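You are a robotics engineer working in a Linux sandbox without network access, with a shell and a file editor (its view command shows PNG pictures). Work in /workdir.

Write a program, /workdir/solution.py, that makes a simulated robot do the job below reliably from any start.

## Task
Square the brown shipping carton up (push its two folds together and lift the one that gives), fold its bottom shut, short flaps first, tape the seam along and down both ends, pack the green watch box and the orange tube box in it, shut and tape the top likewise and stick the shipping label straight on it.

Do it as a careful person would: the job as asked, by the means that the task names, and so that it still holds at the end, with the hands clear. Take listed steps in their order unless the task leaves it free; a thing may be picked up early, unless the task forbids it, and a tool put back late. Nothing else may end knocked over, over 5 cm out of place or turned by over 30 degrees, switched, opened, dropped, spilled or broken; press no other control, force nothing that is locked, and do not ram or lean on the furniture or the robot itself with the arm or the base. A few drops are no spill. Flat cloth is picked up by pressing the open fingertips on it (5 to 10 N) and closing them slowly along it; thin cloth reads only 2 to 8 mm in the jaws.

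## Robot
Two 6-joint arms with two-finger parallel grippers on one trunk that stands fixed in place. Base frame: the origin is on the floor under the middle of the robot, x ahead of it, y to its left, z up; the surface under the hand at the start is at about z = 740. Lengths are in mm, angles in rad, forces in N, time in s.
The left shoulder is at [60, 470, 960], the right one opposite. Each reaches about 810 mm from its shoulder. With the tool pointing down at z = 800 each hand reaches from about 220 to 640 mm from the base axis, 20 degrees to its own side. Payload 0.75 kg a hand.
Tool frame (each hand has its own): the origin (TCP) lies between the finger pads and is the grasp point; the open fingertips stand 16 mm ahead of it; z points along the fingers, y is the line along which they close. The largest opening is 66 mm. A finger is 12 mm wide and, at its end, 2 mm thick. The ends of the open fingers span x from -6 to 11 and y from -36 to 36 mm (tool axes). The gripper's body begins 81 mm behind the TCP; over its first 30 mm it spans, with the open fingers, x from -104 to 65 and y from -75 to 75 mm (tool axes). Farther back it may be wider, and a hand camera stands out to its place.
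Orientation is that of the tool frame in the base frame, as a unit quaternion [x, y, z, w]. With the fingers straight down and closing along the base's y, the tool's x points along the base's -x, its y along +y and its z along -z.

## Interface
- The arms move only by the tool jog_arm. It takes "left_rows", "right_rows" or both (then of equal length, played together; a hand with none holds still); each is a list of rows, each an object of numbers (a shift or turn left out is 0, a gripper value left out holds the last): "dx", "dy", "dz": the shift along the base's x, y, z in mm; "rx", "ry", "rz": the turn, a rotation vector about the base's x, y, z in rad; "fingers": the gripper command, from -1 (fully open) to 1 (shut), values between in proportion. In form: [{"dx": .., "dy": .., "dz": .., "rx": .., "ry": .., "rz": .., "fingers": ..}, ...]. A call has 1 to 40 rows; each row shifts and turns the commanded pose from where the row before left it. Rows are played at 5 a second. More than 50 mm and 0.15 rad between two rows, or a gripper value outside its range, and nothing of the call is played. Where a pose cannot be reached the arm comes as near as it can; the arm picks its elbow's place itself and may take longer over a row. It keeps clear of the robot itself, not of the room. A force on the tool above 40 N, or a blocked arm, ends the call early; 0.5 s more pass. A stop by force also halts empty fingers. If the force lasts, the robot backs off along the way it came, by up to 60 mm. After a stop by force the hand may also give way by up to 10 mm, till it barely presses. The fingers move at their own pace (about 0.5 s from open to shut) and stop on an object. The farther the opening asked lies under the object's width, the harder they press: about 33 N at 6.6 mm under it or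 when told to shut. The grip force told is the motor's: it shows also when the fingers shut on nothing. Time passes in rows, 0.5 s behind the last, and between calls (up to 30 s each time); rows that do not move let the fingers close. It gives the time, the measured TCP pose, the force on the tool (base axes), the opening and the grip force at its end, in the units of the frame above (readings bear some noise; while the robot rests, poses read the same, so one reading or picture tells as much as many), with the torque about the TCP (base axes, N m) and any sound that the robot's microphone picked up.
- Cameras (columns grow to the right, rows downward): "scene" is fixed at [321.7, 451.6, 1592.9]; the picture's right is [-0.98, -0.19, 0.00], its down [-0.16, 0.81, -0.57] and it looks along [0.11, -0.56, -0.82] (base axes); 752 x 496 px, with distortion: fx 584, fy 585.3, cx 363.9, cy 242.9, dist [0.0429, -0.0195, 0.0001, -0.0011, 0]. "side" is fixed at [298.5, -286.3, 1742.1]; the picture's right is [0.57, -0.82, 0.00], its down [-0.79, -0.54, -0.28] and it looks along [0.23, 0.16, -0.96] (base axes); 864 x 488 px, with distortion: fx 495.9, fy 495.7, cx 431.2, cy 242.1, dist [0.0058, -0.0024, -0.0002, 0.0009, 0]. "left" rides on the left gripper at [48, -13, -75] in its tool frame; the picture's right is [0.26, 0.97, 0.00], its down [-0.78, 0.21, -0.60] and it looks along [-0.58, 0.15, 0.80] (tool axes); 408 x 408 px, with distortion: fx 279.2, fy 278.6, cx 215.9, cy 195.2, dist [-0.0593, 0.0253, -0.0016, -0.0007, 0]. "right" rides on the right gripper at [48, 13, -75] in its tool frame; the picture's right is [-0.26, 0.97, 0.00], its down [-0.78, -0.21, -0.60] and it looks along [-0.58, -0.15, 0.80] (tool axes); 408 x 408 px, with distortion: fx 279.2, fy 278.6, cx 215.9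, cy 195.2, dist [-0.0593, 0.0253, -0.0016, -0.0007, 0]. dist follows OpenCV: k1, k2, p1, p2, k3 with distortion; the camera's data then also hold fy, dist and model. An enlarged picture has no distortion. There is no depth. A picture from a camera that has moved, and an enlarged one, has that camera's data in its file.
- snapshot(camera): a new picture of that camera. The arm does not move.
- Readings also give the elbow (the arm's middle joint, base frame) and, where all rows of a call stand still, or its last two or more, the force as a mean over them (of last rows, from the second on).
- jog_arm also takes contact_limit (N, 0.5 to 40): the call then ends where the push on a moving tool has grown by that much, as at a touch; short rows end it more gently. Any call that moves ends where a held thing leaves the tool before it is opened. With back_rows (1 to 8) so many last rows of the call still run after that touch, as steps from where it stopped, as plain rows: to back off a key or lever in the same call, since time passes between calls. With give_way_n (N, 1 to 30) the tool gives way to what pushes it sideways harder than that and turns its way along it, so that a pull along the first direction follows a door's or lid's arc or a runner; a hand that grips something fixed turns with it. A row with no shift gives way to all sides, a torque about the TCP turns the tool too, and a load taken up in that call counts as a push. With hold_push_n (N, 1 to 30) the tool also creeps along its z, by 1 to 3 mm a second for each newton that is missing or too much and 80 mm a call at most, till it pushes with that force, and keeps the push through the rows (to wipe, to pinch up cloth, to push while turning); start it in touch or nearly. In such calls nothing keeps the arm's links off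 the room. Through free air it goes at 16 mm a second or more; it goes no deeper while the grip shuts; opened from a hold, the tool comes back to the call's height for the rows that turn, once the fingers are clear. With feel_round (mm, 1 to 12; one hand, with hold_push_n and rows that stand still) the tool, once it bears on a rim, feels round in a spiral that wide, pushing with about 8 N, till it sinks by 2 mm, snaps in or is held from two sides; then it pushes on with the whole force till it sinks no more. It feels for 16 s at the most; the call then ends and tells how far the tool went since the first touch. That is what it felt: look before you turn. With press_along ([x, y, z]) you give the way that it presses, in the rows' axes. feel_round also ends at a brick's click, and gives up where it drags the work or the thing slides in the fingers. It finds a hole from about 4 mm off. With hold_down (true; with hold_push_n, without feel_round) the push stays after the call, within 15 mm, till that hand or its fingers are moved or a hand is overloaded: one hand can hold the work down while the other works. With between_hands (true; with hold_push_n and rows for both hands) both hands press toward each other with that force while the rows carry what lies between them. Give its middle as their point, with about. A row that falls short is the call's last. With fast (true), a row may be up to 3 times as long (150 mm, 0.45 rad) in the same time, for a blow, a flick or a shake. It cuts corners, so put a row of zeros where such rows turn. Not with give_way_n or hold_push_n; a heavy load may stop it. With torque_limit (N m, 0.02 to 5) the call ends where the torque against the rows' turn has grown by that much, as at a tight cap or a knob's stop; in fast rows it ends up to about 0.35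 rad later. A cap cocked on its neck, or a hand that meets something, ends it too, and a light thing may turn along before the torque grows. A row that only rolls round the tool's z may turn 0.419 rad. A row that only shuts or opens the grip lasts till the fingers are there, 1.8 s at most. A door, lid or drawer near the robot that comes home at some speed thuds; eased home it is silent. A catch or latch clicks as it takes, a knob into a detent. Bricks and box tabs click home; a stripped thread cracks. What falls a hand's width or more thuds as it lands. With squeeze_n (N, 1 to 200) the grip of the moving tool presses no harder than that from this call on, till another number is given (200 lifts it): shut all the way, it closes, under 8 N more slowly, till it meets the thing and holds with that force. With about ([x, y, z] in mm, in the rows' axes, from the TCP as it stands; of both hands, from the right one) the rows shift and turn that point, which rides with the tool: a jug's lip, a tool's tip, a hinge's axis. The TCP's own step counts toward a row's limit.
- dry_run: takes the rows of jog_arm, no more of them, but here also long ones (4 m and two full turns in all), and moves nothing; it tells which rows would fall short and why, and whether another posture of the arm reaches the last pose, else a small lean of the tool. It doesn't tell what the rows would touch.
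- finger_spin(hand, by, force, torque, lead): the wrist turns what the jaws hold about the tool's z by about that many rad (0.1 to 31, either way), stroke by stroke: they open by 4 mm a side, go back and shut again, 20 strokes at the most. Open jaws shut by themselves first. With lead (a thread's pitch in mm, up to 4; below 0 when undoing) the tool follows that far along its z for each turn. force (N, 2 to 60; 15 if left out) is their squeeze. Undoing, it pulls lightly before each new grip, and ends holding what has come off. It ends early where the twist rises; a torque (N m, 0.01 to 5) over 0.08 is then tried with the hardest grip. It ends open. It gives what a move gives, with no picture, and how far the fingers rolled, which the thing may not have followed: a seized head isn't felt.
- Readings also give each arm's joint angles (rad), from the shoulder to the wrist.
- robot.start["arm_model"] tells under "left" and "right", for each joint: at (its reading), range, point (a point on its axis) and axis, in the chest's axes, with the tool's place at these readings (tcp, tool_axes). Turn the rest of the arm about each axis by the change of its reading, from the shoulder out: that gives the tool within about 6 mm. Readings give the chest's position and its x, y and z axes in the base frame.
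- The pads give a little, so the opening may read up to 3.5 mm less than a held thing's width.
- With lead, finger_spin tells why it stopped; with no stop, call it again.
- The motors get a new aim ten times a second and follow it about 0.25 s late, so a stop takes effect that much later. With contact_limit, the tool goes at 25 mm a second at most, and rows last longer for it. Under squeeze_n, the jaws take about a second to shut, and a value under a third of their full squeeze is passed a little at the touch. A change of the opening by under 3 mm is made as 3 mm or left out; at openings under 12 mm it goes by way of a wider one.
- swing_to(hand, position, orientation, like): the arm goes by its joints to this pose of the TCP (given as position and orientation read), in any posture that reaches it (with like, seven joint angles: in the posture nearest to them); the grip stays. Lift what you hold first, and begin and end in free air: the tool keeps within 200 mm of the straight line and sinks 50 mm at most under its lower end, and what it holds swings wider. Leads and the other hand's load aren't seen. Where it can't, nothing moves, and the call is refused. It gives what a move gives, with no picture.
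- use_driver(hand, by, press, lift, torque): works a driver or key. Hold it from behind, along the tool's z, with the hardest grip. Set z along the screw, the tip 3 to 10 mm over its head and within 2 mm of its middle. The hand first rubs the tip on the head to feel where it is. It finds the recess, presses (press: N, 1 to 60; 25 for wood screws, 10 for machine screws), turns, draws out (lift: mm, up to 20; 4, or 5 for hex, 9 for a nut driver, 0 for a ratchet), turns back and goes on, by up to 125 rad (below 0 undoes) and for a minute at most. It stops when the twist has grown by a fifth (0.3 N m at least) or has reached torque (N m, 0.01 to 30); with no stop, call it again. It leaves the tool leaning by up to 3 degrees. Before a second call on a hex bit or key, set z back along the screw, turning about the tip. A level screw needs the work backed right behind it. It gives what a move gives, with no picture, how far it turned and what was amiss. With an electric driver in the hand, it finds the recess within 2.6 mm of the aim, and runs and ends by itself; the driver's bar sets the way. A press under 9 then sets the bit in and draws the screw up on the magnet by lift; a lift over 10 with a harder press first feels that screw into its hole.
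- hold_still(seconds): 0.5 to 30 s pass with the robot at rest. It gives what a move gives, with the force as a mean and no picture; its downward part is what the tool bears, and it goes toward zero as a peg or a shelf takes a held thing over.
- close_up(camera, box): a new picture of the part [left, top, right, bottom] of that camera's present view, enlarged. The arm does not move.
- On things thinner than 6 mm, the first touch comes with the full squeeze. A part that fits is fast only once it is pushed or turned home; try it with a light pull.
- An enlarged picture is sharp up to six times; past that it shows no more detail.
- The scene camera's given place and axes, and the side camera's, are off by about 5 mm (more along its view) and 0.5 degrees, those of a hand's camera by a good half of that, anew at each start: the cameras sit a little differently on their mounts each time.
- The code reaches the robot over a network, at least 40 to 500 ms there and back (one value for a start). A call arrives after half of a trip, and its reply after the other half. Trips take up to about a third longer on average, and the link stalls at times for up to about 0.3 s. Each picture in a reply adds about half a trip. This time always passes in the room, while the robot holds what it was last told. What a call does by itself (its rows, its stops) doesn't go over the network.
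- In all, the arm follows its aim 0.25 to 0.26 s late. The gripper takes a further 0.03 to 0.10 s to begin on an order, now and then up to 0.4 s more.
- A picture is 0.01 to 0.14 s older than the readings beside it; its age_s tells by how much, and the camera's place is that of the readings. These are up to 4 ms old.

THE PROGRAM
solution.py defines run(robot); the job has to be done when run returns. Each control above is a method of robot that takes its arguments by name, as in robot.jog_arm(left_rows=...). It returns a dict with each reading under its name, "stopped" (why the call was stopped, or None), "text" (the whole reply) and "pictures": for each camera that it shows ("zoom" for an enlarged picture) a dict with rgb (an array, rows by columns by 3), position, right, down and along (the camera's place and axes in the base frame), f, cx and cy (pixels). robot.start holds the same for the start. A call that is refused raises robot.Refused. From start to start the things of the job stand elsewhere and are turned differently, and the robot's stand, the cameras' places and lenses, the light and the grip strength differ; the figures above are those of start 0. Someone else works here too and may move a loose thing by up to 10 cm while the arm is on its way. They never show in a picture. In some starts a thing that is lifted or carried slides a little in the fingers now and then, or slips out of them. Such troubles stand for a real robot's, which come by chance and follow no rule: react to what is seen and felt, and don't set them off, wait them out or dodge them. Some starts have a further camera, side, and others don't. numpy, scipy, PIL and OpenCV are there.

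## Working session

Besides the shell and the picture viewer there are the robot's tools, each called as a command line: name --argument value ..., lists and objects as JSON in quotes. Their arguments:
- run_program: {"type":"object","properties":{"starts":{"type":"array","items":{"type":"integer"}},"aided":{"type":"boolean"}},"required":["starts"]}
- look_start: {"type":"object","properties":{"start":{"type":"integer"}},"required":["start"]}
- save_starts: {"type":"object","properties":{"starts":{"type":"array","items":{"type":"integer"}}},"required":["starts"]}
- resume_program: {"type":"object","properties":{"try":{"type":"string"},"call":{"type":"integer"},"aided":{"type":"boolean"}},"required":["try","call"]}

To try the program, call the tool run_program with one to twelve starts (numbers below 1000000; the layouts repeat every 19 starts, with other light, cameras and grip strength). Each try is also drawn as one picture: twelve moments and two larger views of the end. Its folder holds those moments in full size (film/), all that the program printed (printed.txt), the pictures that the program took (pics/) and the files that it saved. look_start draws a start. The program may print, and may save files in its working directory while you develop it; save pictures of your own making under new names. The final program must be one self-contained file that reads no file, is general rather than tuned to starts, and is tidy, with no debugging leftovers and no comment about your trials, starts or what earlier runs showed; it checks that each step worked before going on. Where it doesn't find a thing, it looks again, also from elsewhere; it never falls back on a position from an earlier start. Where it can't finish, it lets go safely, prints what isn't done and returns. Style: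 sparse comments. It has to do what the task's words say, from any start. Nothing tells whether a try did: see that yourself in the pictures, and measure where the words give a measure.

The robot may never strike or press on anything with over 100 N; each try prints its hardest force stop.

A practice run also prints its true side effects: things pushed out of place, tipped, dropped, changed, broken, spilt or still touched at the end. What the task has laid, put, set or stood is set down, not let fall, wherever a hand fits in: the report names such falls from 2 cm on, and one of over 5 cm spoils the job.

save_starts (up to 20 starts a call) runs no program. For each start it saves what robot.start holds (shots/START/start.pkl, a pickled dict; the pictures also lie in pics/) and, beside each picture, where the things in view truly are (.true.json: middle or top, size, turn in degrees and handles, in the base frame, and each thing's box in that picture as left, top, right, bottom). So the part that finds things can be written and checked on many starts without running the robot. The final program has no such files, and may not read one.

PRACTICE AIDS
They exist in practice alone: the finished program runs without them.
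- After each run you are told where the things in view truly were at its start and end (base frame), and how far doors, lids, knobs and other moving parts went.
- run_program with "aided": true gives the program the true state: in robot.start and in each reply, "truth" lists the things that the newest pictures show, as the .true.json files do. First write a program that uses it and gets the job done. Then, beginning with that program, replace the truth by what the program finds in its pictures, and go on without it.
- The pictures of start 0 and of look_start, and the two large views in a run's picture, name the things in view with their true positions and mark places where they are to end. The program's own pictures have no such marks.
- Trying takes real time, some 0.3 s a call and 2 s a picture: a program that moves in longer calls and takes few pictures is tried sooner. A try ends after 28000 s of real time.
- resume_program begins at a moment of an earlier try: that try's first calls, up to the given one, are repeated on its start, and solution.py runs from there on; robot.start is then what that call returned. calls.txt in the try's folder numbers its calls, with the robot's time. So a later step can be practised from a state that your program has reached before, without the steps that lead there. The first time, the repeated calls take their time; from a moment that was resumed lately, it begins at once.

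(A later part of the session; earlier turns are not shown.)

```bash
cd /workdir; cat src/20_body.py src/25_things.py src/28_sight.py
```

```text
def corners(x, y, z):
    return np.array([(a, b, c) for a in x for b in y for c in z], float)


def solids(*shapes):
    """Convex solids, each as its eight corners and its three axes."""
    return np.array([np.vstack([points, np.eye(3)]) for points in shapes]).reshape(-1, 11, 3)


def placed(parts, p, R):
    parts = parts @ R.T
    parts[:, :8] += p
    return parts


def block(centre, R, size):
    return placed(solids(corners(*np.outer(size, (-0.5, 0.5)))), centre, R)


def gaps(A, B, far=60.0):
    """The distance, or a little less, from each solid of A to the nearest of B; below 0 they overlap."""
    low_a, high_a, low_b, high_b = A[:, None, :8].min(2), A[:, None, :8].max(2), B[:, :8].min(1), B[:, :8].max(1)
    rough = np.minimum(far, np.linalg.norm(np.maximum(0, np.maximum(low_a - high_b, low_b - high_a)), axis=-1))
    i, j = np.nonzero(rough < far)
    if len(i):
        a, b = A[i], B[j]
        across = np.cross(a[:, 8:, None], b[:, None, 8:]).reshape(-1, 9, 3) + 1e-7
        axes = np.concatenate([a[:, 8:], b[:, 8:], across / np.linalg.norm(across, axis=-1, keepdims=True)], 1)
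        pa, pb = axes @ a[:, :8].transpose(0, 2, 1), axes @ b[:, :8].transpose(0, 2, 1)
        apart = np.maximum(pa.min(2) - pb.max(2), pb.min(2) - pa.max(2)).max(1)
        rough[i, j] = np.where(rough[i, j] > 0, np.maximum(apart, rough[i, j]), apart)
    return np.minimum(far, rough.min(1, initial=far))


FINGER_CUTS = [corners((-w, w), (0, t), (z,)) for z, w, t in ((16, 6, 2), (-8, 14, 17), (-32, 22, 32), (-81, 32, 38))]
FINGER = [np.vstack(pair) for pair in zip(FINGER_CUTS, FINGER_CUTS[1:])]
FINGERS = 2 * len(FINGER)


@functools.lru_cache(None)
def hand_solids(name, opening):
    """The fingers and the gripper's body in the tool frame."""
    side = 1 if name == 'left' else -1
    return solids(*[(piece + opening / 2 * Y) * (1, s, 1) for piece in FINGER for s in (1, -1)],
                  corners((-33, 33), (-75, 75), (-128, -81)), corners((33, 65), (-13 * side - 16, -13 * side + 16), (-111, -79)),
                  corners((-104, -33), (-30, 30), (-111, -85)), corners((-118, -33), (-30, 30), (-145, -111)),
                  corners((-35, 35), (-40, 40), (-228, -128)))


def arm_solids(arm, q=None, opening=None):
    """The hand, what it holds, the forearm and the upper arm."""
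    q = arm.q if q is None else q
    elbow, wrist = arm.chain(q + arm.err[:6])[2:]
    side = rot_z(q[0] * arm.sign[0])[:, 1]
    hand = np.concatenate([hand_solids(arm.name, round(arm.opening if opening is None else opening)), arm.held])
    links = [block((a + b) / 2, frame(b - a, side), (w, w, norm(b - a) + 50)) for a, b, w in ((elbow, wrist, 80), (arm.shoulder, elbow, 120))]
    return np.concatenate([placed(hand, *arm.place(q))] + links)


TRUNK = solids(corners((-300, 160), (-700, 700), (0, 845)),
               *[corners((-45, 165), (y - 105, y + 105), (0, 1000)) for y in (-470, 470)])


def clearance(arm, qs, things, opening=None, skip=0):
    """For each posture, the arm's distance from the things and its hand's from the trunk; skip leaves out the foremost solids."""
    parts = np.array([arm_solids(arm, q, gap) for q, gap in zip(qs, np.broadcast_to(opening, len(qs)))])
    return np.minimum(gaps(parts[:, skip:].reshape(-1, 11, 3), things).reshape(len(qs), -1).min(1),
                      gaps(parts[:, :-2].reshape(-1, 11, 3), TRUNK).reshape(len(qs), -1).min(1) - 10)


def find_way(arm, q0, q1, things, opening=None, allowed=lambda q: True, margin=28):
    """Postures that lead from q0 to q1 clear of the things, or None."""
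    weight = vec(500, 450, 350, 130, 200, 90)
    ends = np.minimum(margin, clearance(arm, [q0, q1], things, opening)) - 3

    def free(a, b):
        qs = a + np.linspace(0, 1, int(norm((b - a) * weight) / 22) + 3)[1:-1, None] * (b - a)
        need = np.minimum(*[end + 0.15 * np.linalg.norm((qs - q) * weight, axis=1) for end, q in zip(ends, (q0, q1))])
        return all(map(allowed, qs)) and (clearance(arm, qs, things, opening) >= np.minimum(margin, need)).all()

    if free(q0, q1):
        return [q1]
    nodes, rng = [], np.random.default_rng(0)
    low, high = arm.LOW + vec(0.1, 0.1, 0.5, 0.1, 2.15 if min(q0[4], q1[4]) > 0 else 0.1, 0.1), arm.HIGH - 0.1
    for q in (q0, q1):
        p, R = arm.place(q)
        home = unit((arm.shoulder - p) * (1, 1, 0))
        for d in (60 * Z, 140 * Z, 240 * Z, -70 * R[:, 2], 90 * (Z - R[:, 2]), 90 * (Z + home), 190 * (Z + home), 120 * home):
            node, room = arm.solve(p + d, R, q)
            nodes += [node] * int(room > 0.02)
    for spread in (0.15, 0.35, 0.7):
        mix = rng.uniform(0, 1, (40, 1))
        nodes += list(np.clip(q0 + mix * (q1 - q0) + rng.normal(0, spread, (40, 6)) - (0, spread, 0, 0, 0, 0), low, high))
        nodes = [q for q, gap in zip(nodes, clearance(arm, nodes, things, opening)) if gap > min(margin, ends.min() + 10) and allowed(q)]
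        points = np.array([q0, q1] + nodes)
        cost = np.linalg.norm((points[:, None] - points) * weight, axis=2) + 60
        cost[0, 1] = cost[1, 0] = 0
        known = set()
        for _ in range(150):
            before = dijkstra(cost, indices=1, return_predecessors=True)[1]
            if before[0] < 0:
                break
            way = [0]
            while way[-1] != 1:
                way.append(before[way[-1]])
            for i, j in zip(way, way[1:]):
                if (i, j) not in known and not free(points[i], points[j]):
                    cost[i, j] = cost[j, i] = 0
                    break
                known.add((i, j))
            else:
                return list(points[way[1:]])
    return None


def paint(cam, parts, margin=0):
    """The pixels that these solids cover."""
    mask = np.zeros(cam.rgb.shape[:2], np.uint8)
    for P in parts[:, :8]:
        depth = (P - cam.pos) @ cam.R[:, 2] - 12
        if depth.max() > 0:
            A, B, a, b = P[depth > 0], P[depth <= 0], depth[depth > 0], depth[depth <= 0]
            t = (a[:, None] / (a[:, None] - b))[..., None]
            P = np.vstack([A, (A[:, None] + t * (B - A[:, None])).reshape(-1, 3)])
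            c = (P - cam.pos) @ cam.R
            uv = c[:, :2] / c[:, 2:] * np.diag(cam.K)[:2] + cam.K[:2, 2]
            cv2.fillConvexPoly(mask, cv2.convexHull(np.round(uv).astype(np.int32)), 1)
    return cv2.dilate(mask, np.ones((2 * margin + 1,) * 2)) > 0


LONG, SHORT, HEIGHT, FLAP, CARD = 210.0, 150.0, 106.0, 76.0, 3.5
SPAN = LONG + SHORT
FAR, LEFT, NEAR, RIGHT = range(4)


class Carton:
    """The opened carton. Its frame lies in the middle of the upper rim, x along the seam. Flap angles: 0 straight, 90 shut."""

    def __init__(self, p, R, skew=0.0, upper=(0, 0, 0, 0), lower=(0, 0, 0, 0)):
        self.p, self.R, self.skew = np.array(p, float), R, skew
        self.upper, self.lower = np.array(upper, float), np.array(lower, float)

    def but(self, **changes):
        return Carton(**{**self.__dict__, **changes})

    def at(self, *P):
        return self.p + self.R @ vec(*P)

    def heading(self, degrees):
        return self.R @ rot_z(rad(degrees))[:, 0]

    def hinge(self, side):
        """The middle of a wall's upper crease, its direction, the wall's outward normal and half its length."""
        across = self.heading(90 - self.skew)
        arms = [self.R[:, 0] * LONG / 2, across * SHORT / 2, -self.R[:, 0] * LONG / 2, -across * SHORT / 2]
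        along = unit(arms[(side + 1) % 4])
        return self.p + arms[side] - self.R[:, 2] * 4 * (side % 2 == 0), along, np.cross(along, self.R[:, 2]), norm(arms[(side + 1) % 4])

    def on_flap(self, side, angle, r, aside=0.0, off=CARD):
        """The point r from the crease and off from the inner face, and the flap's outward normal."""
        p, along, out, _ = self.hinge(side)
        c, s = math.cos(rad(angle)), math.sin(rad(angle))
        normal = c * out + s * self.R[:, 2]
        return p + r * (c * self.R[:, 2] - s * out) + aside * along + off * normal, normal

    def panels(self):
        """Solids for the four walls, the upper flaps and the lower flaps."""
        walls, flaps, up = [], [[], []], self.R[:, 2]
        for side in range(4):
            p, along, out, half = self.hinge(side)
            tall = HEIGHT - 8 * (side % 2 == 0)
            walls.append(block(p + (CARD * out - tall * up) / 2, frame(up, out), (2 * half, CARD, tall)))
            for end, angle, crease, way in ((0, self.upper[side], p, up), (1, self.lower[side], p - tall * up, -up)):
                c, s = math.cos(rad(angle)), math.sin(rad(angle))
                d, normal = c * way - s * out, c * out + s * way
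                flaps[end].append(block(crease + (FLAP * d + CARD * normal) / 2, frame(d, normal), (2 * half - 7, CARD, FLAP)))
        return np.concatenate(walls + flaps[0] + flaps[1])


# The tape gun in its own frame: lying on its side, x from the handle to the roller, z up.
ROLLER, ROLLER_RADIUS = vec(141.5, -50.5, 0), 12.0
GUN = solids(corners((-153, -27), (-30, -6), (-18, 18)), corners((-20, 90), (-47, 63), (-29, 29)), corners((90, 153), (-62, -20), (-29, 27)))

GOODS = {'green': vec(90, 55, 42), 'orange': vec(105, 38, 38)}
LABEL, FEEDER, BOARD = vec(114, 76), vec(118, 120, 75), vec(190, 160, 9)


def sample(image, uv, order=1):
    return map_coordinates(image, [uv[..., 1], uv[..., 0]], order=order)


def ramp(value, low, high):
    return np.clip((value - low) / (high - low), 0, 1)


def on_table(pose, P):
    """Points of a thing that lies at pose (x, y, yaw); pose may be a stack of poses."""
    pose, P = np.asarray(pose, float), np.asarray(P, float)
    x, y, yaw = np.moveaxis(pose, -1, 0)[(..., *[None] * (P.ndim - 1))]
    c, s = np.cos(yaw), np.sin(yaw)
    return np.stack([x + c * P[..., 0] - s * P[..., 1], y + s * P[..., 0] + c * P[..., 1], TABLE + P[..., 2] + 0 * x], -1)


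def raw_tones(cam):
    L = np.log(cv2.GaussianBlur(cam.rgb.astype(np.float32), (0, 0), 0.7) + 4)
    return np.dstack([L[..., 0] - L[..., 2], L[..., 1] - (L[..., 0] + L[..., 2]) / 2, L.mean(2)])


def table_tone(cam, free):
    uv = cam.project(corners(range(300, 620, 10), range(-600, 300, 10), (TABLE,)))
    u, v = uv[sample(free, uv, 0) > 0].round().astype(int).T
    tones = raw_tones(cam)[v, u]
    return np.median(tones[tones[:, 0] < np.percentile(tones[:, 0], 15) + 0.15], 0) if len(u) > 150 else None


class View:
    """A picture's colours against the table's grey, each from 0 to 1, and its edges."""

    def __init__(self, cam, free, grey):
        self.cam, self.free = cam, free
        self.tones = tones = (raw_tones(cam) - grey).astype(np.float32)
        warm, green, light = np.moveaxis(tones, 2, 0)
        lit, pale = ramp(light, -2.2, -1.6), ramp(warm, 0.36, 0.24) * ramp(green, 0.2, 0.1)
        self.colours = {'brown': ramp(warm, 0.24, 0.4) * ramp(green, -0.2, -0.1) * ramp(green, 0.4, 0.3) * lit,
                        'orange': ramp(warm, 0.8, 1.0) * ramp(green, -0.25, -0.15) * lit,
                        'red': ramp(warm, 0.6, 0.9) * ramp(green, -0.2, -0.3) * lit,
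                        'green': ramp(green - 0.25 * warm, 0.15, 0.3) * lit,
                        'white': ramp(light, -0.1, 0.25) * pale,
                        'dark': ramp(light, -0.35, -0.7) * pale}
        self.colours['card'] = self.colours['brown'] * (1 - self.colours['orange'])
        gx, gy = (cv2.Sobel(tones * np.float32([1.5, 2.5, 1]), -1, *d, scale=1 / 8) for d in ((1, 0), (0, 1)))
        self.tensor = [(a * b).sum(2) for a, b in ((gx, gx), (gx, gy), (gy, gy))]

    def without(self, parts):
        view = copy.copy(self)
        view.free = self.free * ~paint(self.cam, parts, 2)
        return view

    def likeness(self, weights):
        return (weights.get('else', 0) + sum(w * self.colours[name] for name, w in weights.items() if name != 'else')) * self.free

    def contrast(self, P, along):
        """How clear an edge runs through each point, from 0 to 1, and whether the point shows."""
        uv = self.cam.project(P)
        t = self.cam.project(P + along) - uv
        xx, xy, yy = (sample(image, uv) for image in self.tensor)
        square = (t ** 2).sum(-1) + 1e-9
        across = (xx * t[..., 1] ** 2 - 2 * xy * t[..., 0] * t[..., 1] + yy * t[..., 0] ** 2) / square
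        strength = np.sqrt(np.maximum(0, across - 2 * (xx + yy - across)))
        return strength / (strength + 0.06), sample(self.free, uv, 0)


def lines(ends, step=7):
    """Points along these lines, and their directions."""
    rows = [np.r_[p, unit(np.subtract(b, a))] for a, b in ends for p in np.linspace(a, b, int(math.dist(a, b) / step) + 2)[1:-1]]
    return np.array(rows)


def block_edges(parts, step=7):
    return lines([(P[i], P[i | k]) for P in parts[:, :8] for k in (1, 2, 4) for i in range(8) if not i & k and norm(P[i] - P[i | k]) > 10], step)


def circle(x, y, z, radius, count):
    return np.array([(x + radius * math.cos(a), y + radius * math.sin(a), z, -math.sin(a), math.cos(a), 0) for a in np.arange(count) * 2 * math.pi / count])


def hidden(eye, P, parts):
    """Which points lie behind these blocks."""
    axes = parts[:, 8:]
    spans = axes @ parts[:, :8].transpose(0, 2, 1)
    start, run = np.einsum('kij,nj->nki', axes, P), np.einsum('kij,nj->nki', axes, eye - P) + 1e-9
    t = np.stack([(spans.min(2) + 0.6 - start) / run, (spans.max(2) - 0.6 - start) / run])
    return (np.maximum(t.min(0).max(2), 0) < t.max(0).min(2)).any(1)


def poses_round(pose, step, turn, n, turns=None):
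    turns = n if turns is None else turns
    return pose + corners(*[np.arange(-k, k + 1) * d for k, d in ((n, step), (n, step), (turns, turn))])


class Model:
    """A thing's look. patches: (points, weights of the colours there); edges: points and directions; body: blocks that hide its edges."""

    def __init__(self, patches, edges, body=solids()):
        self.patches, self.edges, self.body = patches, edges, body
        self.radius = np.linalg.norm(edges[:, :2], axis=1).max()

    def colour_score(self, views, poses, thin=1):
        total = 0
        for P, weights in self.patches:
            P = P[::thin]
            for view in views:
                image = view.likeness(weights)
                total += np.concatenate([sample(image, view.cam.project(on_table(some, P)), int(thin == 1)).mean(1)
                                         for some in np.array_split(poses, len(poses) // 4000 + 1)])
        return total

    def edge_score(self, views, poses):
        """The edges' clearness, summed over the views, and how much of them shows."""
        total, shown = 0, 0
        for view in views:
            middle = poses[len(poses) // 2]
            E = self.edges[~hidden(rot_z(-middle[2]) @ (view.cam.pos - on_table(middle, 0 * Z)), self.edges[:, :3], self.body)]
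            P = on_table(poses, E[:, :3])
            clear, free = view.contrast(P, on_table(poses, E[:, :3] + E[:, 3:]) - P)
            total, shown = total + ((clear - 0.15) * free).mean(1), shown + free.mean(1)
        return total, shown

    def search(self, views, low, high, step, yaws):
        """The likeliest few poses in a region, by colour alone."""
        poses = corners(np.arange(low[0], high[0], step), np.arange(low[1], high[1], step), yaws)
        score, found = self.colour_score(views, poses, 3), []
        for _ in range(3):
            found.append(poses[score.argmax()])
            score[np.linalg.norm((poses - found[-1]) * (1, 1, self.radius), axis=1) < 3 * step] = -9
        return found

    def fit(self, views, guesses, reach=12.0):
        """The best pose near the guesses, the clearness of its edges there and how much of them shows."""
        fits = []
        for pose in guesses:
            step = reach / 3
            while step > 0.2:
                poses = poses_round(pose, step, step / self.radius, 3 if step > 1.2 else 1)
                edges, shown = self.edge_score(views, poses) if step < 5 else (0, 0)
                score = self.colour_score(views, poses) + 2 * edges
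                pose, step = poses[score.argmax()], step / 2
            fits.append((score.max(), pose, edges[score.argmax()] / max(shown[score.argmax()], 0.01), shown[score.argmax()]))
        return max(fits, key=lambda fit: fit[0])[1:]


def grid(x, y, z, step):
    return corners(*[np.linspace(a, b, max(2, round((b - a) / step) + 1)) for a, b in (x, y)], (z,))


def ring(x, y, z, step=20):
    P = corners(x, y, (z,))[[0, 1, 3, 2, 0]]
    return lines(zip(P, P[1:]), step)


def box_model(name, size, floor):
    half, body = size / 2 - 3, block((floor + size[2] / 2) * Z, np.eye(3), size)
    x, y = (-half[0], half[0]), (-half[1], half[1])
    inside = np.vstack([grid(x, y, floor + size[2], 9), ring(x, y, floor + 3, 14)[:, :3]])
    outside = ring(np.add(x, (-30, 30)), np.add(y, (-30, 30)), floor + size[2] / 2)[:, :3]
    return Model([(inside, {name: 1.5, 'white': 0.7, 'card': -0.3, 'else': -0.5}), (outside, {name: -1})], block_edges(body, 5), body)


def gun_model():
    handle = solids(corners((-153, -27), (-29, -7), (11, 47)))
    return Model([(circle(35, 8, 58, 24, 18)[:, :3], {'red': 2, 'else': -1}), (circle(35, 8, 54, 48, 18)[:, :3], {'orange': 1, 'else': -0.5}),
                  (grid((-148, -60), (-25, -11), 47, 8), {'red': 2, 'else': -1})],
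                 np.vstack([circle(35, 8, 54, 54.5, 30), circle(35, 8, 58, 38, 20), block_edges(handle)]), handle)


def label_model():
    x, y = np.outer(LABEL / 2, (-1, 1))
    return Model([(grid(x * 0.9, y * 0.9, FEEDER[2], 12), {'white': 1.5, 'else': -0.5}),
                  (corners(range(-25, 80, 8), (-52, -45, 45, 52), (FEEDER[2],)), {'dark': 2, 'else': -1})], ring(x, y, FEEDER[2], 5))


def board_model():
    x, y = np.outer(BOARD[:2] / 2, (-1, 1))
    return Model([(grid(x * 0.94, y * 0.94, BOARD[2], 20), {'card': 2, 'else': -1}), (ring(x * 1.1, y * 1.1, 0)[:, :3], {'card': -1})], ring(x, y, BOARD[2]))


def flat_model():
    E, N = flat_outline()
    return Model([(grid((-172, 172), (-118, 118), 9, 35), {'card': 2, 'else': -1}), (ring((-190, 190), (-139, 139), 5, 30)[:, :3], {'card': -1})],
                 np.c_[E, np.cross(N, Z)])
```

```bash
cd /workdir; cat src/30_flat.py src/50_hands.py src/60_square.py
```

```text
def warmth(cam, blur=0.7):
    rgb = cam.rgb.astype(np.float32)
    return cv2.GaussianBlur(rgb[..., 0] - rgb[..., 2], (0, 0), blur)


def flat_outline():
    """Points on the flat carton's edges and their inward normals. x runs from the low fold to the raised one, 0 in the middle."""
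    edges = [((0, -49), (0, 49), (1, 0)), ((SPAN, -53), (SPAN, 53), (-1, 0))]
    for s in (1, -1):
        edges += [((3, 129 * s), (147, 129 * s), (0, -s)), ((153, 129 * s), (357, 129 * s), (0, -s)),
                  ((3, 56 * s), (3, 125 * s), (1, 0)), ((357, 56 * s), (357, 129 * s), (-1, 0)),
                  ((147, 56 * s), (147, 125 * s), (-1, 0)), ((153, 56 * s), (153, 125 * s), (1, 0))]
    rows = []
    for a, b, n in edges:
        for x, y in np.linspace(a, b, int(math.dist(a, b) / 7) + 2)[1:-1]:
            rows.append([x - SPAN / 2, y, CARD if x < SHORT and abs(y) > 128 else min(12.2, 7 + x * 5.2 / SHORT), *n, 0])
    return np.array(rows)[:, :3], np.array(rows)[:, 3:]


def find_steps(cam, image, free, P, inward, along, reach, least=12):
    """Where the picture steps up across each model edge point: pixels, normals, and which were found."""
    u = cam.project(P)
    t = cam.project(P + along) - u
    t /= np.linalg.norm(t, axis=1, keepdims=True) + 1e-9
    n = np.c_[-t[:, 1], t[:, 0]]
    n *= np.sign(((cam.project(P + inward) - u) * n).sum(1))[:, None]
    s = np.arange(-reach - 1, reach + 1.1, 0.5)
    line = u[:, None] + s[:, None] * n[:, None]
    f = sum(sample(image, line + k * t[:, None]) for k in (-1, 0, 1)) / 3
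    ok = sample(free, line, 0) > 0
    g = (f[:, 4:] - f[:, :-4]) * (ok[:, 4:] & ok[:, :-4])
    i, r = np.clip(g.argmax(1), 1, g.shape[1] - 2), np.arange(len(u))
    a, b, c = g[r, i - 1], g[r, i], g[r, i + 1]
    d = s[2:-2][i] + 0.5 * np.clip(0.5 * (a - c) / np.minimum(a - 2 * b + c, -1e-6), -1, 1)
    return u + d[:, None] * n, n, (b > least) & (a > 0) & (c > 0) & ok[:, len(s) // 2]


def free_view(rig, cam, margin=5):
    own = [arm for arm in rig.arms.values() if norm(arm.pose[0] - cam.pos) < 120]
    free = ~paint(cam, np.concatenate([arm_solids(arm)[:FINGERS if arm in own else None] for arm in rig.arms.values()]), margin)
    free[:2] = free[-2:] = free[:, :2] = free[:, -2:] = False
    return free.astype(np.uint8)


def match_flat(cam, free, pose, wide):
    """Fits the flat carton's outline in one picture, up to wide pixels from where it is expected."""
    E, N = flat_outline()
    P, N = on_table(pose, E), N @ rot_z(pose[2]).T
    image, soft = warmth(cam), warmth(cam, 1.5)
    u, inner, outer = cam.project(P), cam.project(P + 3 * N), cam.project(P - 3 * N)
    middle = cam.K[:2, 2]
    shifts = corners(*[np.arange(-wide, wide + 1, 3)] * 2, (0,))[:, None, :2]
    best = -1, None
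    for a in np.radians(np.arange(-8, 9, 2)) * min(1, wide / 30):
        def turned(uv):
            return (uv - middle) @ rot_z(a)[:2, :2].T + middle + shifts
        A, B = turned(inner), turned(outer)
        score = (np.clip(sample(soft, A, 0) - sample(soft, B, 0), -10, 30) * sample(free, A, 0) * sample(free, B, 0)).sum(1)
        if score.max() > best[0]:
            best = score.max(), turned(u)[score.argmax()]

    def moved(x):
        return cam.at(cam.pos + x[:3], rot(x[3:] / 300) @ cam.R)

    if best[1] is None or cam.inside(u).sum() < 30:
        return None
    seen = cam.inside(u)
    x = least_squares(lambda x: np.r_[(moved(x).project(P[seen]) - best[1][seen]).ravel(), 2 * x[:3]], np.zeros(6)).x
    for reach in (8, 6, 4, 3, 2):
        q, n, good = find_steps(moved(x), image, free, P, N, np.cross(N, Z), reach)
        if good.sum() < 40:
            return None
        x = least_squares(lambda x: np.r_[((moved(x).project(P[good]) - q[good]) * n[good]).sum(1), 0.02 * x],
                          x, loss='cauchy', f_scale=0.6).x
    good &= abs(((moved(x).project(P) - q) * n).sum(1)) < 1.2
    if good.sum() < max(40, 0.55 * (sample(free, moved(x).project(P), 0) > 0).sum()):
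        return None
    return E[good], q[good], n[good]


def hand_clear(arm, q, floor=TABLE + 125, far=650):
    p, R = arm.place(q)
    P = p + hand_solids(arm.name, 66)[:, :8].reshape(-1, 3) @ R.T
    return P[:, 2].min() > floor and P[:, 0].min() > 175 and (P[:, 0] - 0.5 * (P[:, 2] - floor)).max() < far


def way_clear(arm, q0, q1, **limits):
    return all(hand_clear(arm, q0 + (q1 - q0) * t, **limits) for t in np.linspace(0, 1, 14)[1:])


ERR_SPREAD = np.r_[[rad(3.5)] * 6, [5.0] * 3, [rad(0.4)] * 2, [2.0] * 3, [rad(0.3)] * 3]


def choose_views(arm, target, count, rng):
    """Postures whose camera looks at target and which together tell most about the arm's errors."""
    views = []
    for _ in range(4000):
        along = rot_z(rng.uniform(-math.pi, math.pi)) @ rot_y(rng.uniform(0, 0.85)) @ -Z
        C = frame(along, rng.normal(size=3))
        R = C @ arm.mount[1].T
        p = target - rng.uniform(290, 380) * (along - 0.12 * C[:, 1]) - R @ arm.mount[0]
        q, room = arm.solve(p, R, vec(0.8, 0.3, 1.2, 0, 1.2, 0))
        if room > 0.02 and q[4] > 0.4 and abs(q[3]) < 1.5 and hand_clear(arm, q, TABLE + 145, 630):
            p0, R0 = arm.camera(q)
            moves = [arm.camera(q, arm.err + 0.01 * d) for d in np.diag(ERR_SPREAD)]
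            J = np.array([np.r_[p1 - p0, 300 * unrot(R1 @ R0.T)] for p1, R1 in moves]).T / 0.01
            views.append((q, J.T @ J))
            if len(views) > 120:
                break
    chosen, known = [], np.eye(17)
    while views and len(chosen) < count:
        q, gain = views.pop(int(np.argmax([np.linalg.slogdet(known + g)[1] for _, g in views])))
        chosen.append(q)
        known = known + gain
    return chosen


def adjust(rig, pose, sights, pull=0.0):
    """Fits the arms' and cameras' errors and the carton's pose to all edge points; gives the misfit of each picture."""
    names = list(rig.fixed)
    spread = np.r_[ERR_SPREAD, ERR_SPREAD, np.tile([4, 4, 4, rad(0.4), rad(0.4), rad(0.4)], len(names)), 100, 100, 1]
    if pull:
        spread[-3:] = pull, pull, pull / 100

    def misfits(x):
        x, out = x * spread, []
        for name, cam, (E, q, n) in sights:
            if name in HANDS:
                k = 17 * HANDS.index(name)
                cam = cam.at(*rig.arms[name].camera(cam.q, x[k:k + 17]))
            else:
                k = 34 + 6 * names.index(name)
                cam = rig.corrected(name, cam, x[k:k + 6])
            out.append(((cam.project(on_table(pose + x[-3:], E)) - q) * n).sum(1))
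        return out

    x = np.r_[rig.left.err, rig.right.err, np.ravel([rig.fixed_err[n] for n in names]), 0, 0, 0] / spread
    for loss in ('linear', 'soft_l1'):
        x = least_squares(lambda x: np.r_[np.concatenate(misfits(x)), x * 1.0], x, loss=loss, f_scale=1.0, max_nfev=12).x
    out, x = misfits(x), x * spread
    rig.left.err, rig.right.err = x[:17], x[17:34]
    rig.fixed_err = dict(zip(names, x[34:-3].reshape(-1, 6)))
    return pose + x[-3:], [float(np.sqrt(np.mean(e ** 2))) for e in out]


TIP = vec(0, 0, 16)
WEDGE = 33  # degrees between a finger's pad and its back


class Hands:
    """Moves that keep clear of the known things."""

    def __init__(self, robot):
        self.rig = Rig(robot)
        self.left, self.right = self.rig.left, self.rig.right
        self.things = {}
        self.carton = None

    def around(self, arm, without=(), extra=()):
        parts = [solids()] + [s for name, s in self.things.items() if name not in without] + list(extra)
        if self.carton and 'carton' not in without:
            parts.append(self.carton.panels())
        if 'arm' not in without:
            parts.append(arm_solids(self.left if arm is self.right else self.right))
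        return np.concatenate(parts)

    def rate(self, arm, way, things, opening=None, skip=0, enough=20, at_end=solids()):
        """How much room a way leaves, in mm or the like, and the posture to begin it in."""
        q, room = arm.posture(way)
        if room < 0:
            return -100 + room, q
        qs = [q]
        for pose in way[1:]:
            qs.append(arm.solve(*pose, qs[-1])[0])
        return min(enough, 150 * room, clearance(arm, qs, things, opening, skip).min(), clearance(arm, qs[-1:], at_end, np.ravel(opening)[-1])[0]), q

    def choose(self, arm, way_for, options, things, least=2, **how):
        """The earliest option whose way leaves ample room, else the roomiest: the option, its way and its posture."""
        best = None
        for i, option in enumerate(options):
            way = way_for(*option)
            room, q = self.rate(arm, way, things(*option) if callable(things) else things, **how)
            score = room - 0.1 * i - 5 * (q[4] < 0) - 0.3 * abs(q - arm.goal_q).sum()
            if best is None or score > best[4]:
                best = room, option, way, q, score
            if best[4] >= how.get('enough', 20) - 1 - 0.1 * i:
                break
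        self.chosen(arm, way_for, best)
        if best[0] < least:
            raise Trouble('the %s hand has no room' % arm.name)
        return best[1:4]

    def chosen(self, arm, way_for, best):
        pass

    def travel(self, arm, q, grip=None, without=(), allowed=lambda q: True):
        opening = arm.opening if grip is None else max(arm.opening, 33 * (1 - grip))
        way = find_way(arm, arm.goal_q, q, self.around(arm, without), opening, allowed)
        if way is None:
            raise Trouble('no free way for the %s hand' % arm.name)
        why = self.rig.sweep(arm, way, grip)
        if why or abs(arm.q - q).max() > 0.2:
            raise Trouble('the %s hand was held up (%s)' % (arm.name, why))

    def hold(self, arm, parts):
        p, R = arm.pose
        arm.held = placed(parts, -R.T @ p, R.T)

    def leave(self, arm, *shifts, grip=None, step=15):
        """Takes the load off and draws the hand away, nearer to its shoulder where it would be out of reach."""
        p, R = arm.goal
        way, home = [], unit((arm.shoulder - p) * (1, 1, 0))
        for d in shifts:
            way.append(next(((p + d + k * home, R) for k in range(0, 60, 4) if arm.solve(p + d + k * home, R)[1] > 0.005), (p, R)))
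        self.rig.move({arm: way}, None if grip is None else {arm: grip}, {arm: 0 * Z}, step=step)

    def park(self, arm, grip=None):
        side = 1 if arm is self.left else -1
        self.travel(arm, arm.solve(vec(300, 400 * side, 1080), fork(X, 90), vec(0, 0, 1.5, 0, 1.5, 0))[0], grip)


PINCH_AT, PINCH_DEPTH = 205.0, 40.0


class Squaring(Hands):
    def raise_flap(self):
        """The left hand holds the flat carton down while the right levers the upper long flap up."""
        rig, left, right, pose = self.rig, self.left, self.right, self.flat
        ex, ey = rot_z(pose[2])[:, :2].T
        left.tip, right.tip = vec(6, 0, 16), vec(0, -33, 16)

        def W(*P):
            return on_table(pose, vec(*P))

        def hold(pitch, turn):
            return [with_point(left.tip, W(85, -20, z), fork(rot_z(turn) @ ex, pitch)) for z in (60, 10)]

        def lever(pitch):
            return [with_point(right.tip, W(228, y, z), chisel(ey, pitch)) for y, z in ((-138, 60), (-138, 4.5), (-50, 75))]

        _, held, q = self.choose(left, hold, [(p, t) for t in (0.2, 0.4, 0) for p in (46, 52)], self.around(left, ('flat', 'arm')), opening=66, skip=FINGERS)
        self.travel(left, q, OPEN)
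        _, way, q = self.choose(right, lever, [(48,), (52,)], self.around(right, ('flat', 'table')), opening=66, skip=FINGERS)
        self.travel(right, q, OPEN)
        R = way[0][1]
        rig.move({left: [(held[1][0] + 10 * Z, None)], right: [way[1]]})
        rig.settle(left, right)
        rig.move({left: [held[1]], right: [with_point(right.tip, W(228, -137, 4.5), R)]}, loads={left: -22 * Z})
        rig.move({right: [with_point(right.tip, W(228, -123, 4.5), R)]}, step=5)
        for a in (6, 14, 24, 36, 48, 60, 72, 84, 90):
            c, s = math.cos(rad(a)), math.sin(rad(a))
            edge, n = W(228, -53 - FLAP * c, 8.7 + FLAP * s), ey * s + Z * c
            push = min(9, max(right.more(n) @ n, min(1, a / 22) * 6)) * n
            steady = left.more([X, Y], 10) - (push - right.load) * (0.5, 0.5, 0)
            rig.move({right: [with_point(right.tip, edge + R[:, 2] * (8 + a / 12), R)], left: [(None, None)]}, loads={right: push, left: steady}, step=6)
        rig.move({right: [with_point(right.tip, W(228, y, z), R) for y, z in ((-90, 58), (-130, 75))], left: [(None, None)]},
                 loads={right: 0 * Z, left: -15 * Z}, step=12)
        rig.move({left: [(left.pose[0] + 4 * Z, None), held[0], (held[0][0] + 70 * Z - 70 * ex, None)]}, loads={left: 0 * Z})

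    def pinch_flap(self):
        rig, right = self.rig, self.right
        pose, angle = self.see_raised_flap()
        self.spring = angle
        right.tip = np.zeros(3)
        c, s = math.cos(rad(angle)), math.sin(rad(angle))
        before, at = (on_table(pose, vec(PINCH_AT, -53 - r * c, 10.5 + r * s)) for r in (101, PINCH_DEPTH))

        def carry(flip):
            R = chisel(rot_z(pose[2])[:, 1], max(42, angle), flip)
            return [(before, R), (at, R), (at + 70 * Z, R)] + self.righting(flip)

        (self.flip,), _, q = self.choose(right, carry, [(1,), (-1,)], self.around(right, ('flat', 'table', 'arm')), -5, opening=40, skip=FINGERS)
        self.travel(right, q, -0.2)
        rig.settle(right)
        rig.go(right, at, step=10)
        rig.go(right, grip=SHUT, rest=4)
        if right.opening < 1:
            raise Trouble('the flap was missed')

    def standing(self):
        x, y, yaw = self.place
        return Carton(vec(x, y, TABLE + FLAP + HEIGHT), rot_z(yaw), 0, (0, 0, 0, -self.spring))

    def righting(self, flip):
        """The hand's poses from holding the carton aloft, its walls hanging, to holding it upright over its place."""
        self.flip = flip
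        p0, p1 = vec(370, -110, 1050), self.pinch_pose(self.standing(), self.spring)[0] * (1, 1, 0) + 1050 * Z
        return [(p0 + t * (p1 - p0) + math.sin(math.pi * t) * vec(-35, -35, 35), rot_z(t * (self.place[2] - math.pi / 2)) @ rot_y(t * rad(168 - 2 * self.spring)) @ chisel(X, self.spring, flip))
                for t in np.linspace(0, 1, 6)]

    def pinched(self, pose, angle, skew):
        """The carton as it hangs from its right long flap, bent outward by angle."""
        model = Carton(np.zeros(3), np.eye(3), skew, (0, 0, 0, -angle))
        p, R = self.pinch_pose(model, angle)
        turn = pose[1] @ R.T
        return model.but(p=pose[0] - turn @ p, R=turn)

    def pinch_pose(self, carton, angle):
        P, normal = carton.on_flap(RIGHT, -angle, PINCH_DEPTH, SHORT + LONG / 2 - PINCH_AT, CARD / 2)
        return P, frame(carton.on_flap(RIGHT, -angle, 0, 0, 0)[0] - carton.on_flap(RIGHT, -angle, 1, 0, 0)[0], self.flip * normal)

    def open_walls(self):
        """The carton hangs from its flap; the left hand pushes the short wall round and past square."""
        rig, left, right = self.rig, self.left, self.right
        self.things.pop('flat', None)
        aloft = self.righting(self.flip)[0]
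        rig.move({right: [(right.goal[0] + 70 * Z, None), aloft]}, step=20)
        rig.settle(right)
        hanging = self.pinched(right.pose, self.spring - 14, 0)
        ex, ey, ez = hanging.R.T
        fold = hanging.at(LONG / 2, -SHORT / 2, -14)
        self.carton = self.pinched(right.pose, self.spring - 14, 60)
        left.tip = TIP
        bend = 152

        def at(angle, off=0.0, turn=0.0, flip=1):
            c, s = math.cos(rad(angle)), math.sin(rad(angle))
            normal = s * ex - c * ey
            return with_point(TIP, fold + 105 * (c * ex + s * ey) + (7 + off) * normal, fork(rot_z(turn) @ -Y, 58 - 0.44 * angle, flip)), normal

        def push(turn, flip):
            return [at(20, 50, turn, flip)[0]] + [at(a, 0, turn, flip)[0] for a in (20, 55, 90, bend)]

        option, _, q = self.choose(left, push, [(t, f) for f in (1, -1) for t in (0, 0.25, -0.2)], self.around(left, ('carton',)), opening=0)
        self.travel(left, q, SHUT)
        angles = np.linspace(20, bend, 10)
        rig.move({left: [at(a, 0, *option)[0] for a in angles]}, loads={left: [-at(a)[1] * (0.5 + a / 55) for a in angles]}, step=12, rest=2)
        self.note('bent')
        rig.move({left: [at(a, 0, *option)[0] for a in (130, 110, 90)] + [at(85, 50, *option)[0]]}, loads={left: 0 * Z}, step=15)
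        self.note('released')
        self.carton = self.pinched(right.pose, self.spring - 14, 0)
        self.park(left)

    def stand_up(self):
        rig, right = self.rig, self.right
        self.carton, standing = None, self.standing()
        p, R = self.pinch_pose(standing, self.spring + 12)
        rig.move({right: self.righting(self.flip)[1:]}, turn=0.12)
        rig.settle(right)
        self.note('upright')
        rig.move({right: [(p + 45 * Z, R)]})
        rig.move({right: [(p + 15 * Z, R), self.pinch_pose(standing, self.spring)]}, loads={right: [0 * Z, -5 * Z]}, step=8, turn=0.05, rest=2)
        self.note('down')
        rig.move({right: [(right.pose[0], None)]}, loads={right: 0 * Z}, rest=1)
        rig.go(right, grip=-0.2, rest=3)
        rig.shift(right, -75 * right.goal[1][:, 2], step=20)
        self.carton = standing

    def shift_carton(self, place):
        """Takes the standing carton by its right long flap and slides it to place."""
        rig, right, box = self.rig, self.right, self.carton
        right.tip = np.zeros(3)
        goal = box.but(p=vec(*place[:2], box.p[2]), R=rot_z(place[2]))

        def slide(x, flip):
            def pose(carton, r):
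                P, normal = carton.on_flap(RIGHT, box.upper[RIGHT], r, x, CARD / 2)
                return P, frame(carton.on_flap(RIGHT, box.upper[RIGHT], r - 1, x, CARD / 2)[0] - P, flip * normal)
            return [pose(box, 108), pose(box, 48), pose(goal, 48), pose(goal, 108)]

        _, way, q = self.choose(right, slide, [(x, f) for x in (0, -30, 30) for f in (1, -1)], self.around(right, ('carton',)), opening=40)
        self.travel(right, q, -0.2)
        rig.move({right: way[1:2]}, step=15)
        rig.go(right, grip=SHUT, rest=4)
        rig.move({right: [(way[2][0] + 2 * Z, way[2][1])]}, step=10, turn=0.07)
        rig.settle(right, within=2)
        rig.go(right, grip=-0.2, rest=3)
        rig.move({right: way[3:]}, step=20)
        self.carton = goal
```

```bash
cd /workdir; cat src/65_shut.py src/70_tape.py
```

```text
ACROSS, ASIDE = (-8, -22), (8, 50)  # where the left fingertip holds the shut flaps, before and after the first tape is on


class Shutting(Hands):
    def crease(self, bend, sides):
        """Bends flaps in or out; sides: arm -> side. The back of a finger bears on the flap's edge, so the push is nearly upright."""
        rig, box = self.rig, self.carton
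        sense, slope, beyond, ways = np.sign(bend), 15, 24, {}
        angles = np.r_[np.linspace(0, sense * min(abs(bend), 90 - slope), 7), np.linspace(90, bend, 4) if bend > 90 else []]
        for arm, side in sides.items():
            _, along, out, _ = box.hinge(side)

            def fold(lean, flip, aside):
                way, R0 = [], rot(rad(lean) * pointing(sense * out, slope - 90)) @ chisel(sense * out, WEDGE + slope, flip)
                R1 = rot(rad(0.7 * lean) * out) @ chisel(out, 90, flip)
                ahead = R0 @ vec(0, flip * math.sin(rad(WEDGE)), math.cos(rad(WEDGE))) * beyond
                for a in sense * np.maximum(sense * angles, sense * box.upper[side]):
                    past = max(0, a - 90 + slope)
                    edge = box.on_flap(side, a, FLAP, aside, CARD * (sense > 0))[0]
                    way.append(with_point(vec(0, -2 * flip, 16), edge + rot(-rad(past) * along) @ ahead, rot(past / 50 * unrot(R1 @ R0.T)) @ R0))
                return [(way[0][0] + 20 * Z, R0)] + way

            sign = -1 if side == NEAR else 1
            options = [(sign * l, f, sign * y) for l in (0, 15, 30, -15) for y in (0, -12, 12, -24) for f in (1, -1)]
            others = np.delete(box.panels(), [side, 4 + side], 0)
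            _, ways[arm], q = self.choose(arm, fold, options, self.around(arm, ('carton',), [others]), -4, opening=0)
            arm.tip = TIP
            self.travel(arm, q, SHUT)
        rig.settle(*sides)
        rig.move({arm: way[1:2] for arm, way in ways.items()}, step=7)
        for i, a in enumerate(angles):
            rig.move({arm: [way[1 + i]] for arm, way in ways.items()}, loads=dict.fromkeys(sides, -np.interp(abs(a), (22, 50), (22, 4)) * Z), step=5, rest=2 * (i == 0))
            self.note('fold %d' % a)
        rig.move({arm: way[-2:-5:-1] for arm, way in ways.items()}, loads=dict.fromkeys(sides, 0 * Z), step=12)
        for arm, side in sides.items():
            self.leave(arm, 30 * Z, 70 * Z)
            box.upper[side] = 0.55 * (bend - 11 * sense)
        self.note('creased')

    def nip(self, side):
        """Squeezes a folded short flap against its wall."""
        rig, right, box = self.rig, self.right, self.carton
        hinge, along, out, _ = box.hinge(side)

        def straddle(lean, flip, aside):
            R = rot(rad(lean) * out) @ frame(-Z, flip * out)
            return [with_point(TIP, hinge + aside * along + x * out + z * Z, R) for x, z in ((-22, 55), (-24, -34), (-3, -34))]

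        sign = 1 if side == FAR else -1
        options = [(sign * l, f, sign * y) for l in (18, 26, 10, 0) for y in (0, -12, 12) for f in (1, -1)]
        others = np.delete(box.panels(), [side, 4 + side], 0)
        option, way, q = self.choose(right, straddle, options, self.around(right, ('carton',), [others]), -4, opening=[60, 60, 14])
        self.travel(right, q, 1 - 60 / 33)
        rig.settle(right)
        rig.move({right: way[1:2]}, loads={right: -3 * Z}, step=10)
        self.note('astride')
        for t in (0.33, 0.66, 1):
            rig.move({right: [(way[1][0] + t * (way[2][0] - way[1][0]), None)]}, {right: 1 - (60 - 48 * t) / 33}, step=4, squeeze_n=14, rest=2)
            self.note('nip %.1f' % t)
        rig.move({right: way[1:2]}, {right: 1 - 60 / 33}, {right: 0 * Z}, step=8, squeeze_n=200)
        rig.move({right: way[:1]}, step=15)
        box.upper[side] = 92
        self.note('nipped')

    def fold_long_flaps(self):
        """The hands push the long flaps against each other, so that the carton stays put."""
        rig, left, right, box = self.rig, self.left, self.right, self.carton
        sides, r = {left: LEFT, right: RIGHT}, 54
        start = box.upper[[LEFT, RIGHT]]
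        even = max(45, start.max())
        bends = np.linspace(0, even - start.min(), 9)
        angles = np.vstack([np.minimum(start + bends[:, None], even), np.linspace((even, even), (90, 90), 5)[1:]]).T
        ways, loads = {}, {}
        for (arm, side), turning in zip(sides.items(), angles):
            sign = 1 if arm is left else -1

            def push(heading, flip):
                way = [with_point(TIP, box.on_flap(side, a, r, 8 if arm is left else 22, CARD + off)[0],
                                  chisel(box.heading(-sign * (90 - heading)), np.clip(a + 48, 8, 35 if arm is left else 42), flip))
                       for a, off in [(turning[0], 22)] + [(a, 1) for a in turning]]
                return way + [self.pressing(x, y, up, 35, heading, flip) for x, y in (ACROSS, ASIDE) for up in (0, 20) if arm is left]

            option, ways[arm], q = self.choose(arm, push, [(h, f) for h in ((12, 25, 0) if arm is left else (0, -12, 12)) for f in (1, -1)],
                                               self.around(arm, ('carton', 'arm')), opening=0)
            loads[arm] = [-box.on_flap(side, a, 0)[1] * min(260, 20 + 7 * (a - turning[0])) / r for a in turning]
            arm.tip = TIP
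            self.travel(arm, q, SHUT)
            if arm is left:
                self.holding = option
        rig.settle(left, right)
        for i in range(len(angles[0])):
            rig.move({arm: [way[1 + i]] for arm, way in ways.items()}, loads={arm: f[i] for arm, f in loads.items()}, step=8)
            self.note('fold %d %d' % tuple(angles[:, i]))
        rig.move({left: [(None, None)], right: [(None, None)]}, loads={left: -6 * Z, right: -10 * Z}, rest=2)
        box.upper[[LEFT, RIGHT]] = 90
        self.note('folded')
        self.see_carton()
        if self.carton.upper.min() < 75:
            raise Trouble('the flaps are not shut')

    def pressing(self, x, y, up, pitch, heading, flip):
        return with_point(TIP, self.carton.at(x, y, CARD + 2 + up), chisel(self.carton.heading(heading - 90), pitch, flip))

    def hold_seam(self):
        """The back of the left finger slides across the seam and holds both flaps."""
        way = [self.pressing(ACROSS[0], y, up, pitch, *self.holding) for y, up, pitch in ((15, 4, 31), (ACROSS[1], 4, 31), (ACROSS[1], 0, 35))]
        self.rig.move({self.left: way}, loads={self.left: [-5 * Z, -5 * Z, -14 * Z]}, step=6, rest=2)
        self.note('palm')
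        self.leave(self.right, 20 * Z, 60 * Z - 60 * self.carton.R[:, 1])
        self.note('seam held')


GUN_GRIP, GUN_HOLD = vec(-52, -18, -8), fork(X, 54)  # the handle's end bears on the gripper, so the gun cannot swing


def gun_pose(roller, G):
    return roller + G @ (GUN_GRIP - ROLLER), G @ GUN_HOLD


class Taping(Hands):
    def rolling(self, x, z, tilt):
        """The hand's pose with the roller's axis at x, z over the seam."""
        return gun_pose(self.carton.at(x, 0, z), self.carton.R @ rot_y(rad(tilt)) @ rot(X * math.pi / 2))

    def wrist_crossing(self):
        """Where on the seam, and at what tilt of the gun, the wrist can pass through straight without rolling."""
        tried = []
        for x in range(-95, 71, 5):
            for tilt in range(32, 66, 3):
                before, after = (self.right.solve(*self.rolling(x, 12, tilt + s * 8), vec(0.8, 0.3, 1.5, 1, s, 1.5))[0] for s in (1, -1))
                if before[4] > 0.1 and after[4] < -0.1:
                    tried.append((abs(before[3] - after[3]) + abs(before[4] + after[4]), x, tilt, after))
        if not tried:
            raise Trouble('the seam lies badly for the tape gun')
        return min(tried, key=lambda t: t[0])

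    def take_gun(self):
        rig, right = self.rig, self.right
        centre, G = self.see_gun()
        way = [gun_pose(centre + G @ ROLLER + up * Z, G) for up in (130, 40, 0, 30, 200)]
        q, room = right.posture(way)
        self.travel(right, q, OPEN)
        rig.move({right: way[1:2]})
        rig.settle(right)
        rig.move({right: way[2:3]}, step=10)
        rig.settle(right)
        rig.go(right, grip=SHUT, rest=4)
        if not 17 < right.opening < 27:
            raise Trouble('the tape gun was missed')
        right.held = placed(GUN, -GUN_HOLD.T @ GUN_GRIP, GUN_HOLD.T)
        right.weight = 4.0, GUN_HOLD.T @ (vec(10, 0, 0) - GUN_GRIP)
        right.tip = GUN_HOLD.T @ (ROLLER - GUN_GRIP)
        del self.things['gun']
        rig.move({right: way[3:4]}, step=10)
        rig.sweep(right, [right.solve(*way[4])[0]])
        self.note('gun')

    def lay_tape(self):
        """Up the far wall, along the seam and down the near wall, in one strip."""
        rig, left, right, box = self.rig, self.left, self.right, self.carton
        end, top, leg = LONG / 2 + CARD + 8, CARD + 8, -52
        cost, cross, tilt, beyond = self.wrist_crossing()
        print('cross', cost, cross, tilt, beyond)

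        def roll(x, z, tilt, push, steer=Y, **options):
            """Trims the way by what the hand lags along the steered axes."""
            p, R = self.rolling(x, z, tilt)
            rig.move({right: [(p + box.R @ (trim * steer), R)]}, loads={right: box.R @ vec(push[0], 0, push[1])}, step=6, turn=0.05, **options)
            lag = (box.at(x, 0, z) - right.point) @ box.R
            trim[:] = np.clip(trim + 0.7 * lag, -20, 20) * steer
            self.note('%d %d %d' % (x, z, tilt))
            return lag

        trim = np.zeros(3)
        self.travel(right, right.solve(*self.rolling(end + 28, leg, 80), vec(0.8, 0.3, 1.5, 1, 1, 1.5))[0])
        rig.settle(right)
        rig.move({left: [(None, None)]}, loads={left: box.R @ vec(3, 0, -22)})
        self.note('ready')
        roll(end, leg, 80, (-6, 0), Y + Z, rest=3)
        for z in (-36, -20, -5, 6):
            roll(end, z, 80, (-6, 0), Y + Z)
        for _ in range(4):
            if roll(end - 3, top + 1, 79, (-5, 0), Y + Z)[2] < 2:
                break
        roll(end - 14, top + 1, 77, (-3, -1), Y + 0.7 * Z)
        roll(end - 28, top, 73, (-2, -7))
        roll(70, top, np.interp(70, (cross, end), (tilt + 8, 72)), (-2, -8))
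        if (right.point - box.p) @ box.R[:, 0] > 78:
            raise Trouble('the roller caught on the far corner')
        rig.move({left: [(None, None)] + [self.pressing(*spot, up, 35, *self.holding) for spot, up in ((ACROSS, 15), (ASIDE, 15), (ASIDE, 0), (ASIDE, 0))]},
                 loads={left: [0 * Z, 0 * Z, 0 * Z, 0 * Z, -18 * Z]}, step=8, rest=2)
        self.note('aside')
        for t in np.linspace(0, 1, 2 + (70 - cross) // 35)[1:]:
            x = 70 + t * (cross - 70)
            roll(x, top, np.interp(x, (cross, end), (tilt + 8, 72)), (-2, -8))
        rig.swing(right, right.solve(*self.rolling(cross, top, tilt - 8), beyond)[0])
        self.note('after')
        for x in np.linspace(cross, -100, 2 + (100 + cross) // 35)[1:]:
            roll(x, top, 28, (-2, -7))
        for x, z, push in ((-end, top, (0, -4)), (-end - 4, 0, (3, -2)), (-end, -15, (7, -1)), (-end, -35, (7, -1)), (-end, leg, (7, -1))):
            roll(x, z, 28, push)
        self.note('near leg')
        self.leave(right, -25 * box.R[:, 0], -30 * box.R[:, 0] + 100 * Z)
        self.note('taped')

    def put_gun_back(self):
        rig, left, right = self.rig, self.left, self.right
        centre, G = self.gun
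        way = [gun_pose(centre + G @ ROLLER + up * Z, G) for up in (200, 25, 0, 130)]
        self.travel(right, right.posture(way)[0])
        rig.move({right: way[1:2]}, step=20)
        rig.settle(right, within=3)
        right.weight = 0.0, right.weight[1]
        rig.move({right: way[2:3]}, step=5, rest=2)
        self.note('gun down')
        rig.go(right, grip=OPEN, rest=4)
        right.held = solids()
        rig.move({right: way[3:]}, step=20)
        self.things['gun'] = placed(GUN, centre, G)
        self.leave(left, 30 * Z, 70 * Z + 40 * Y)
```

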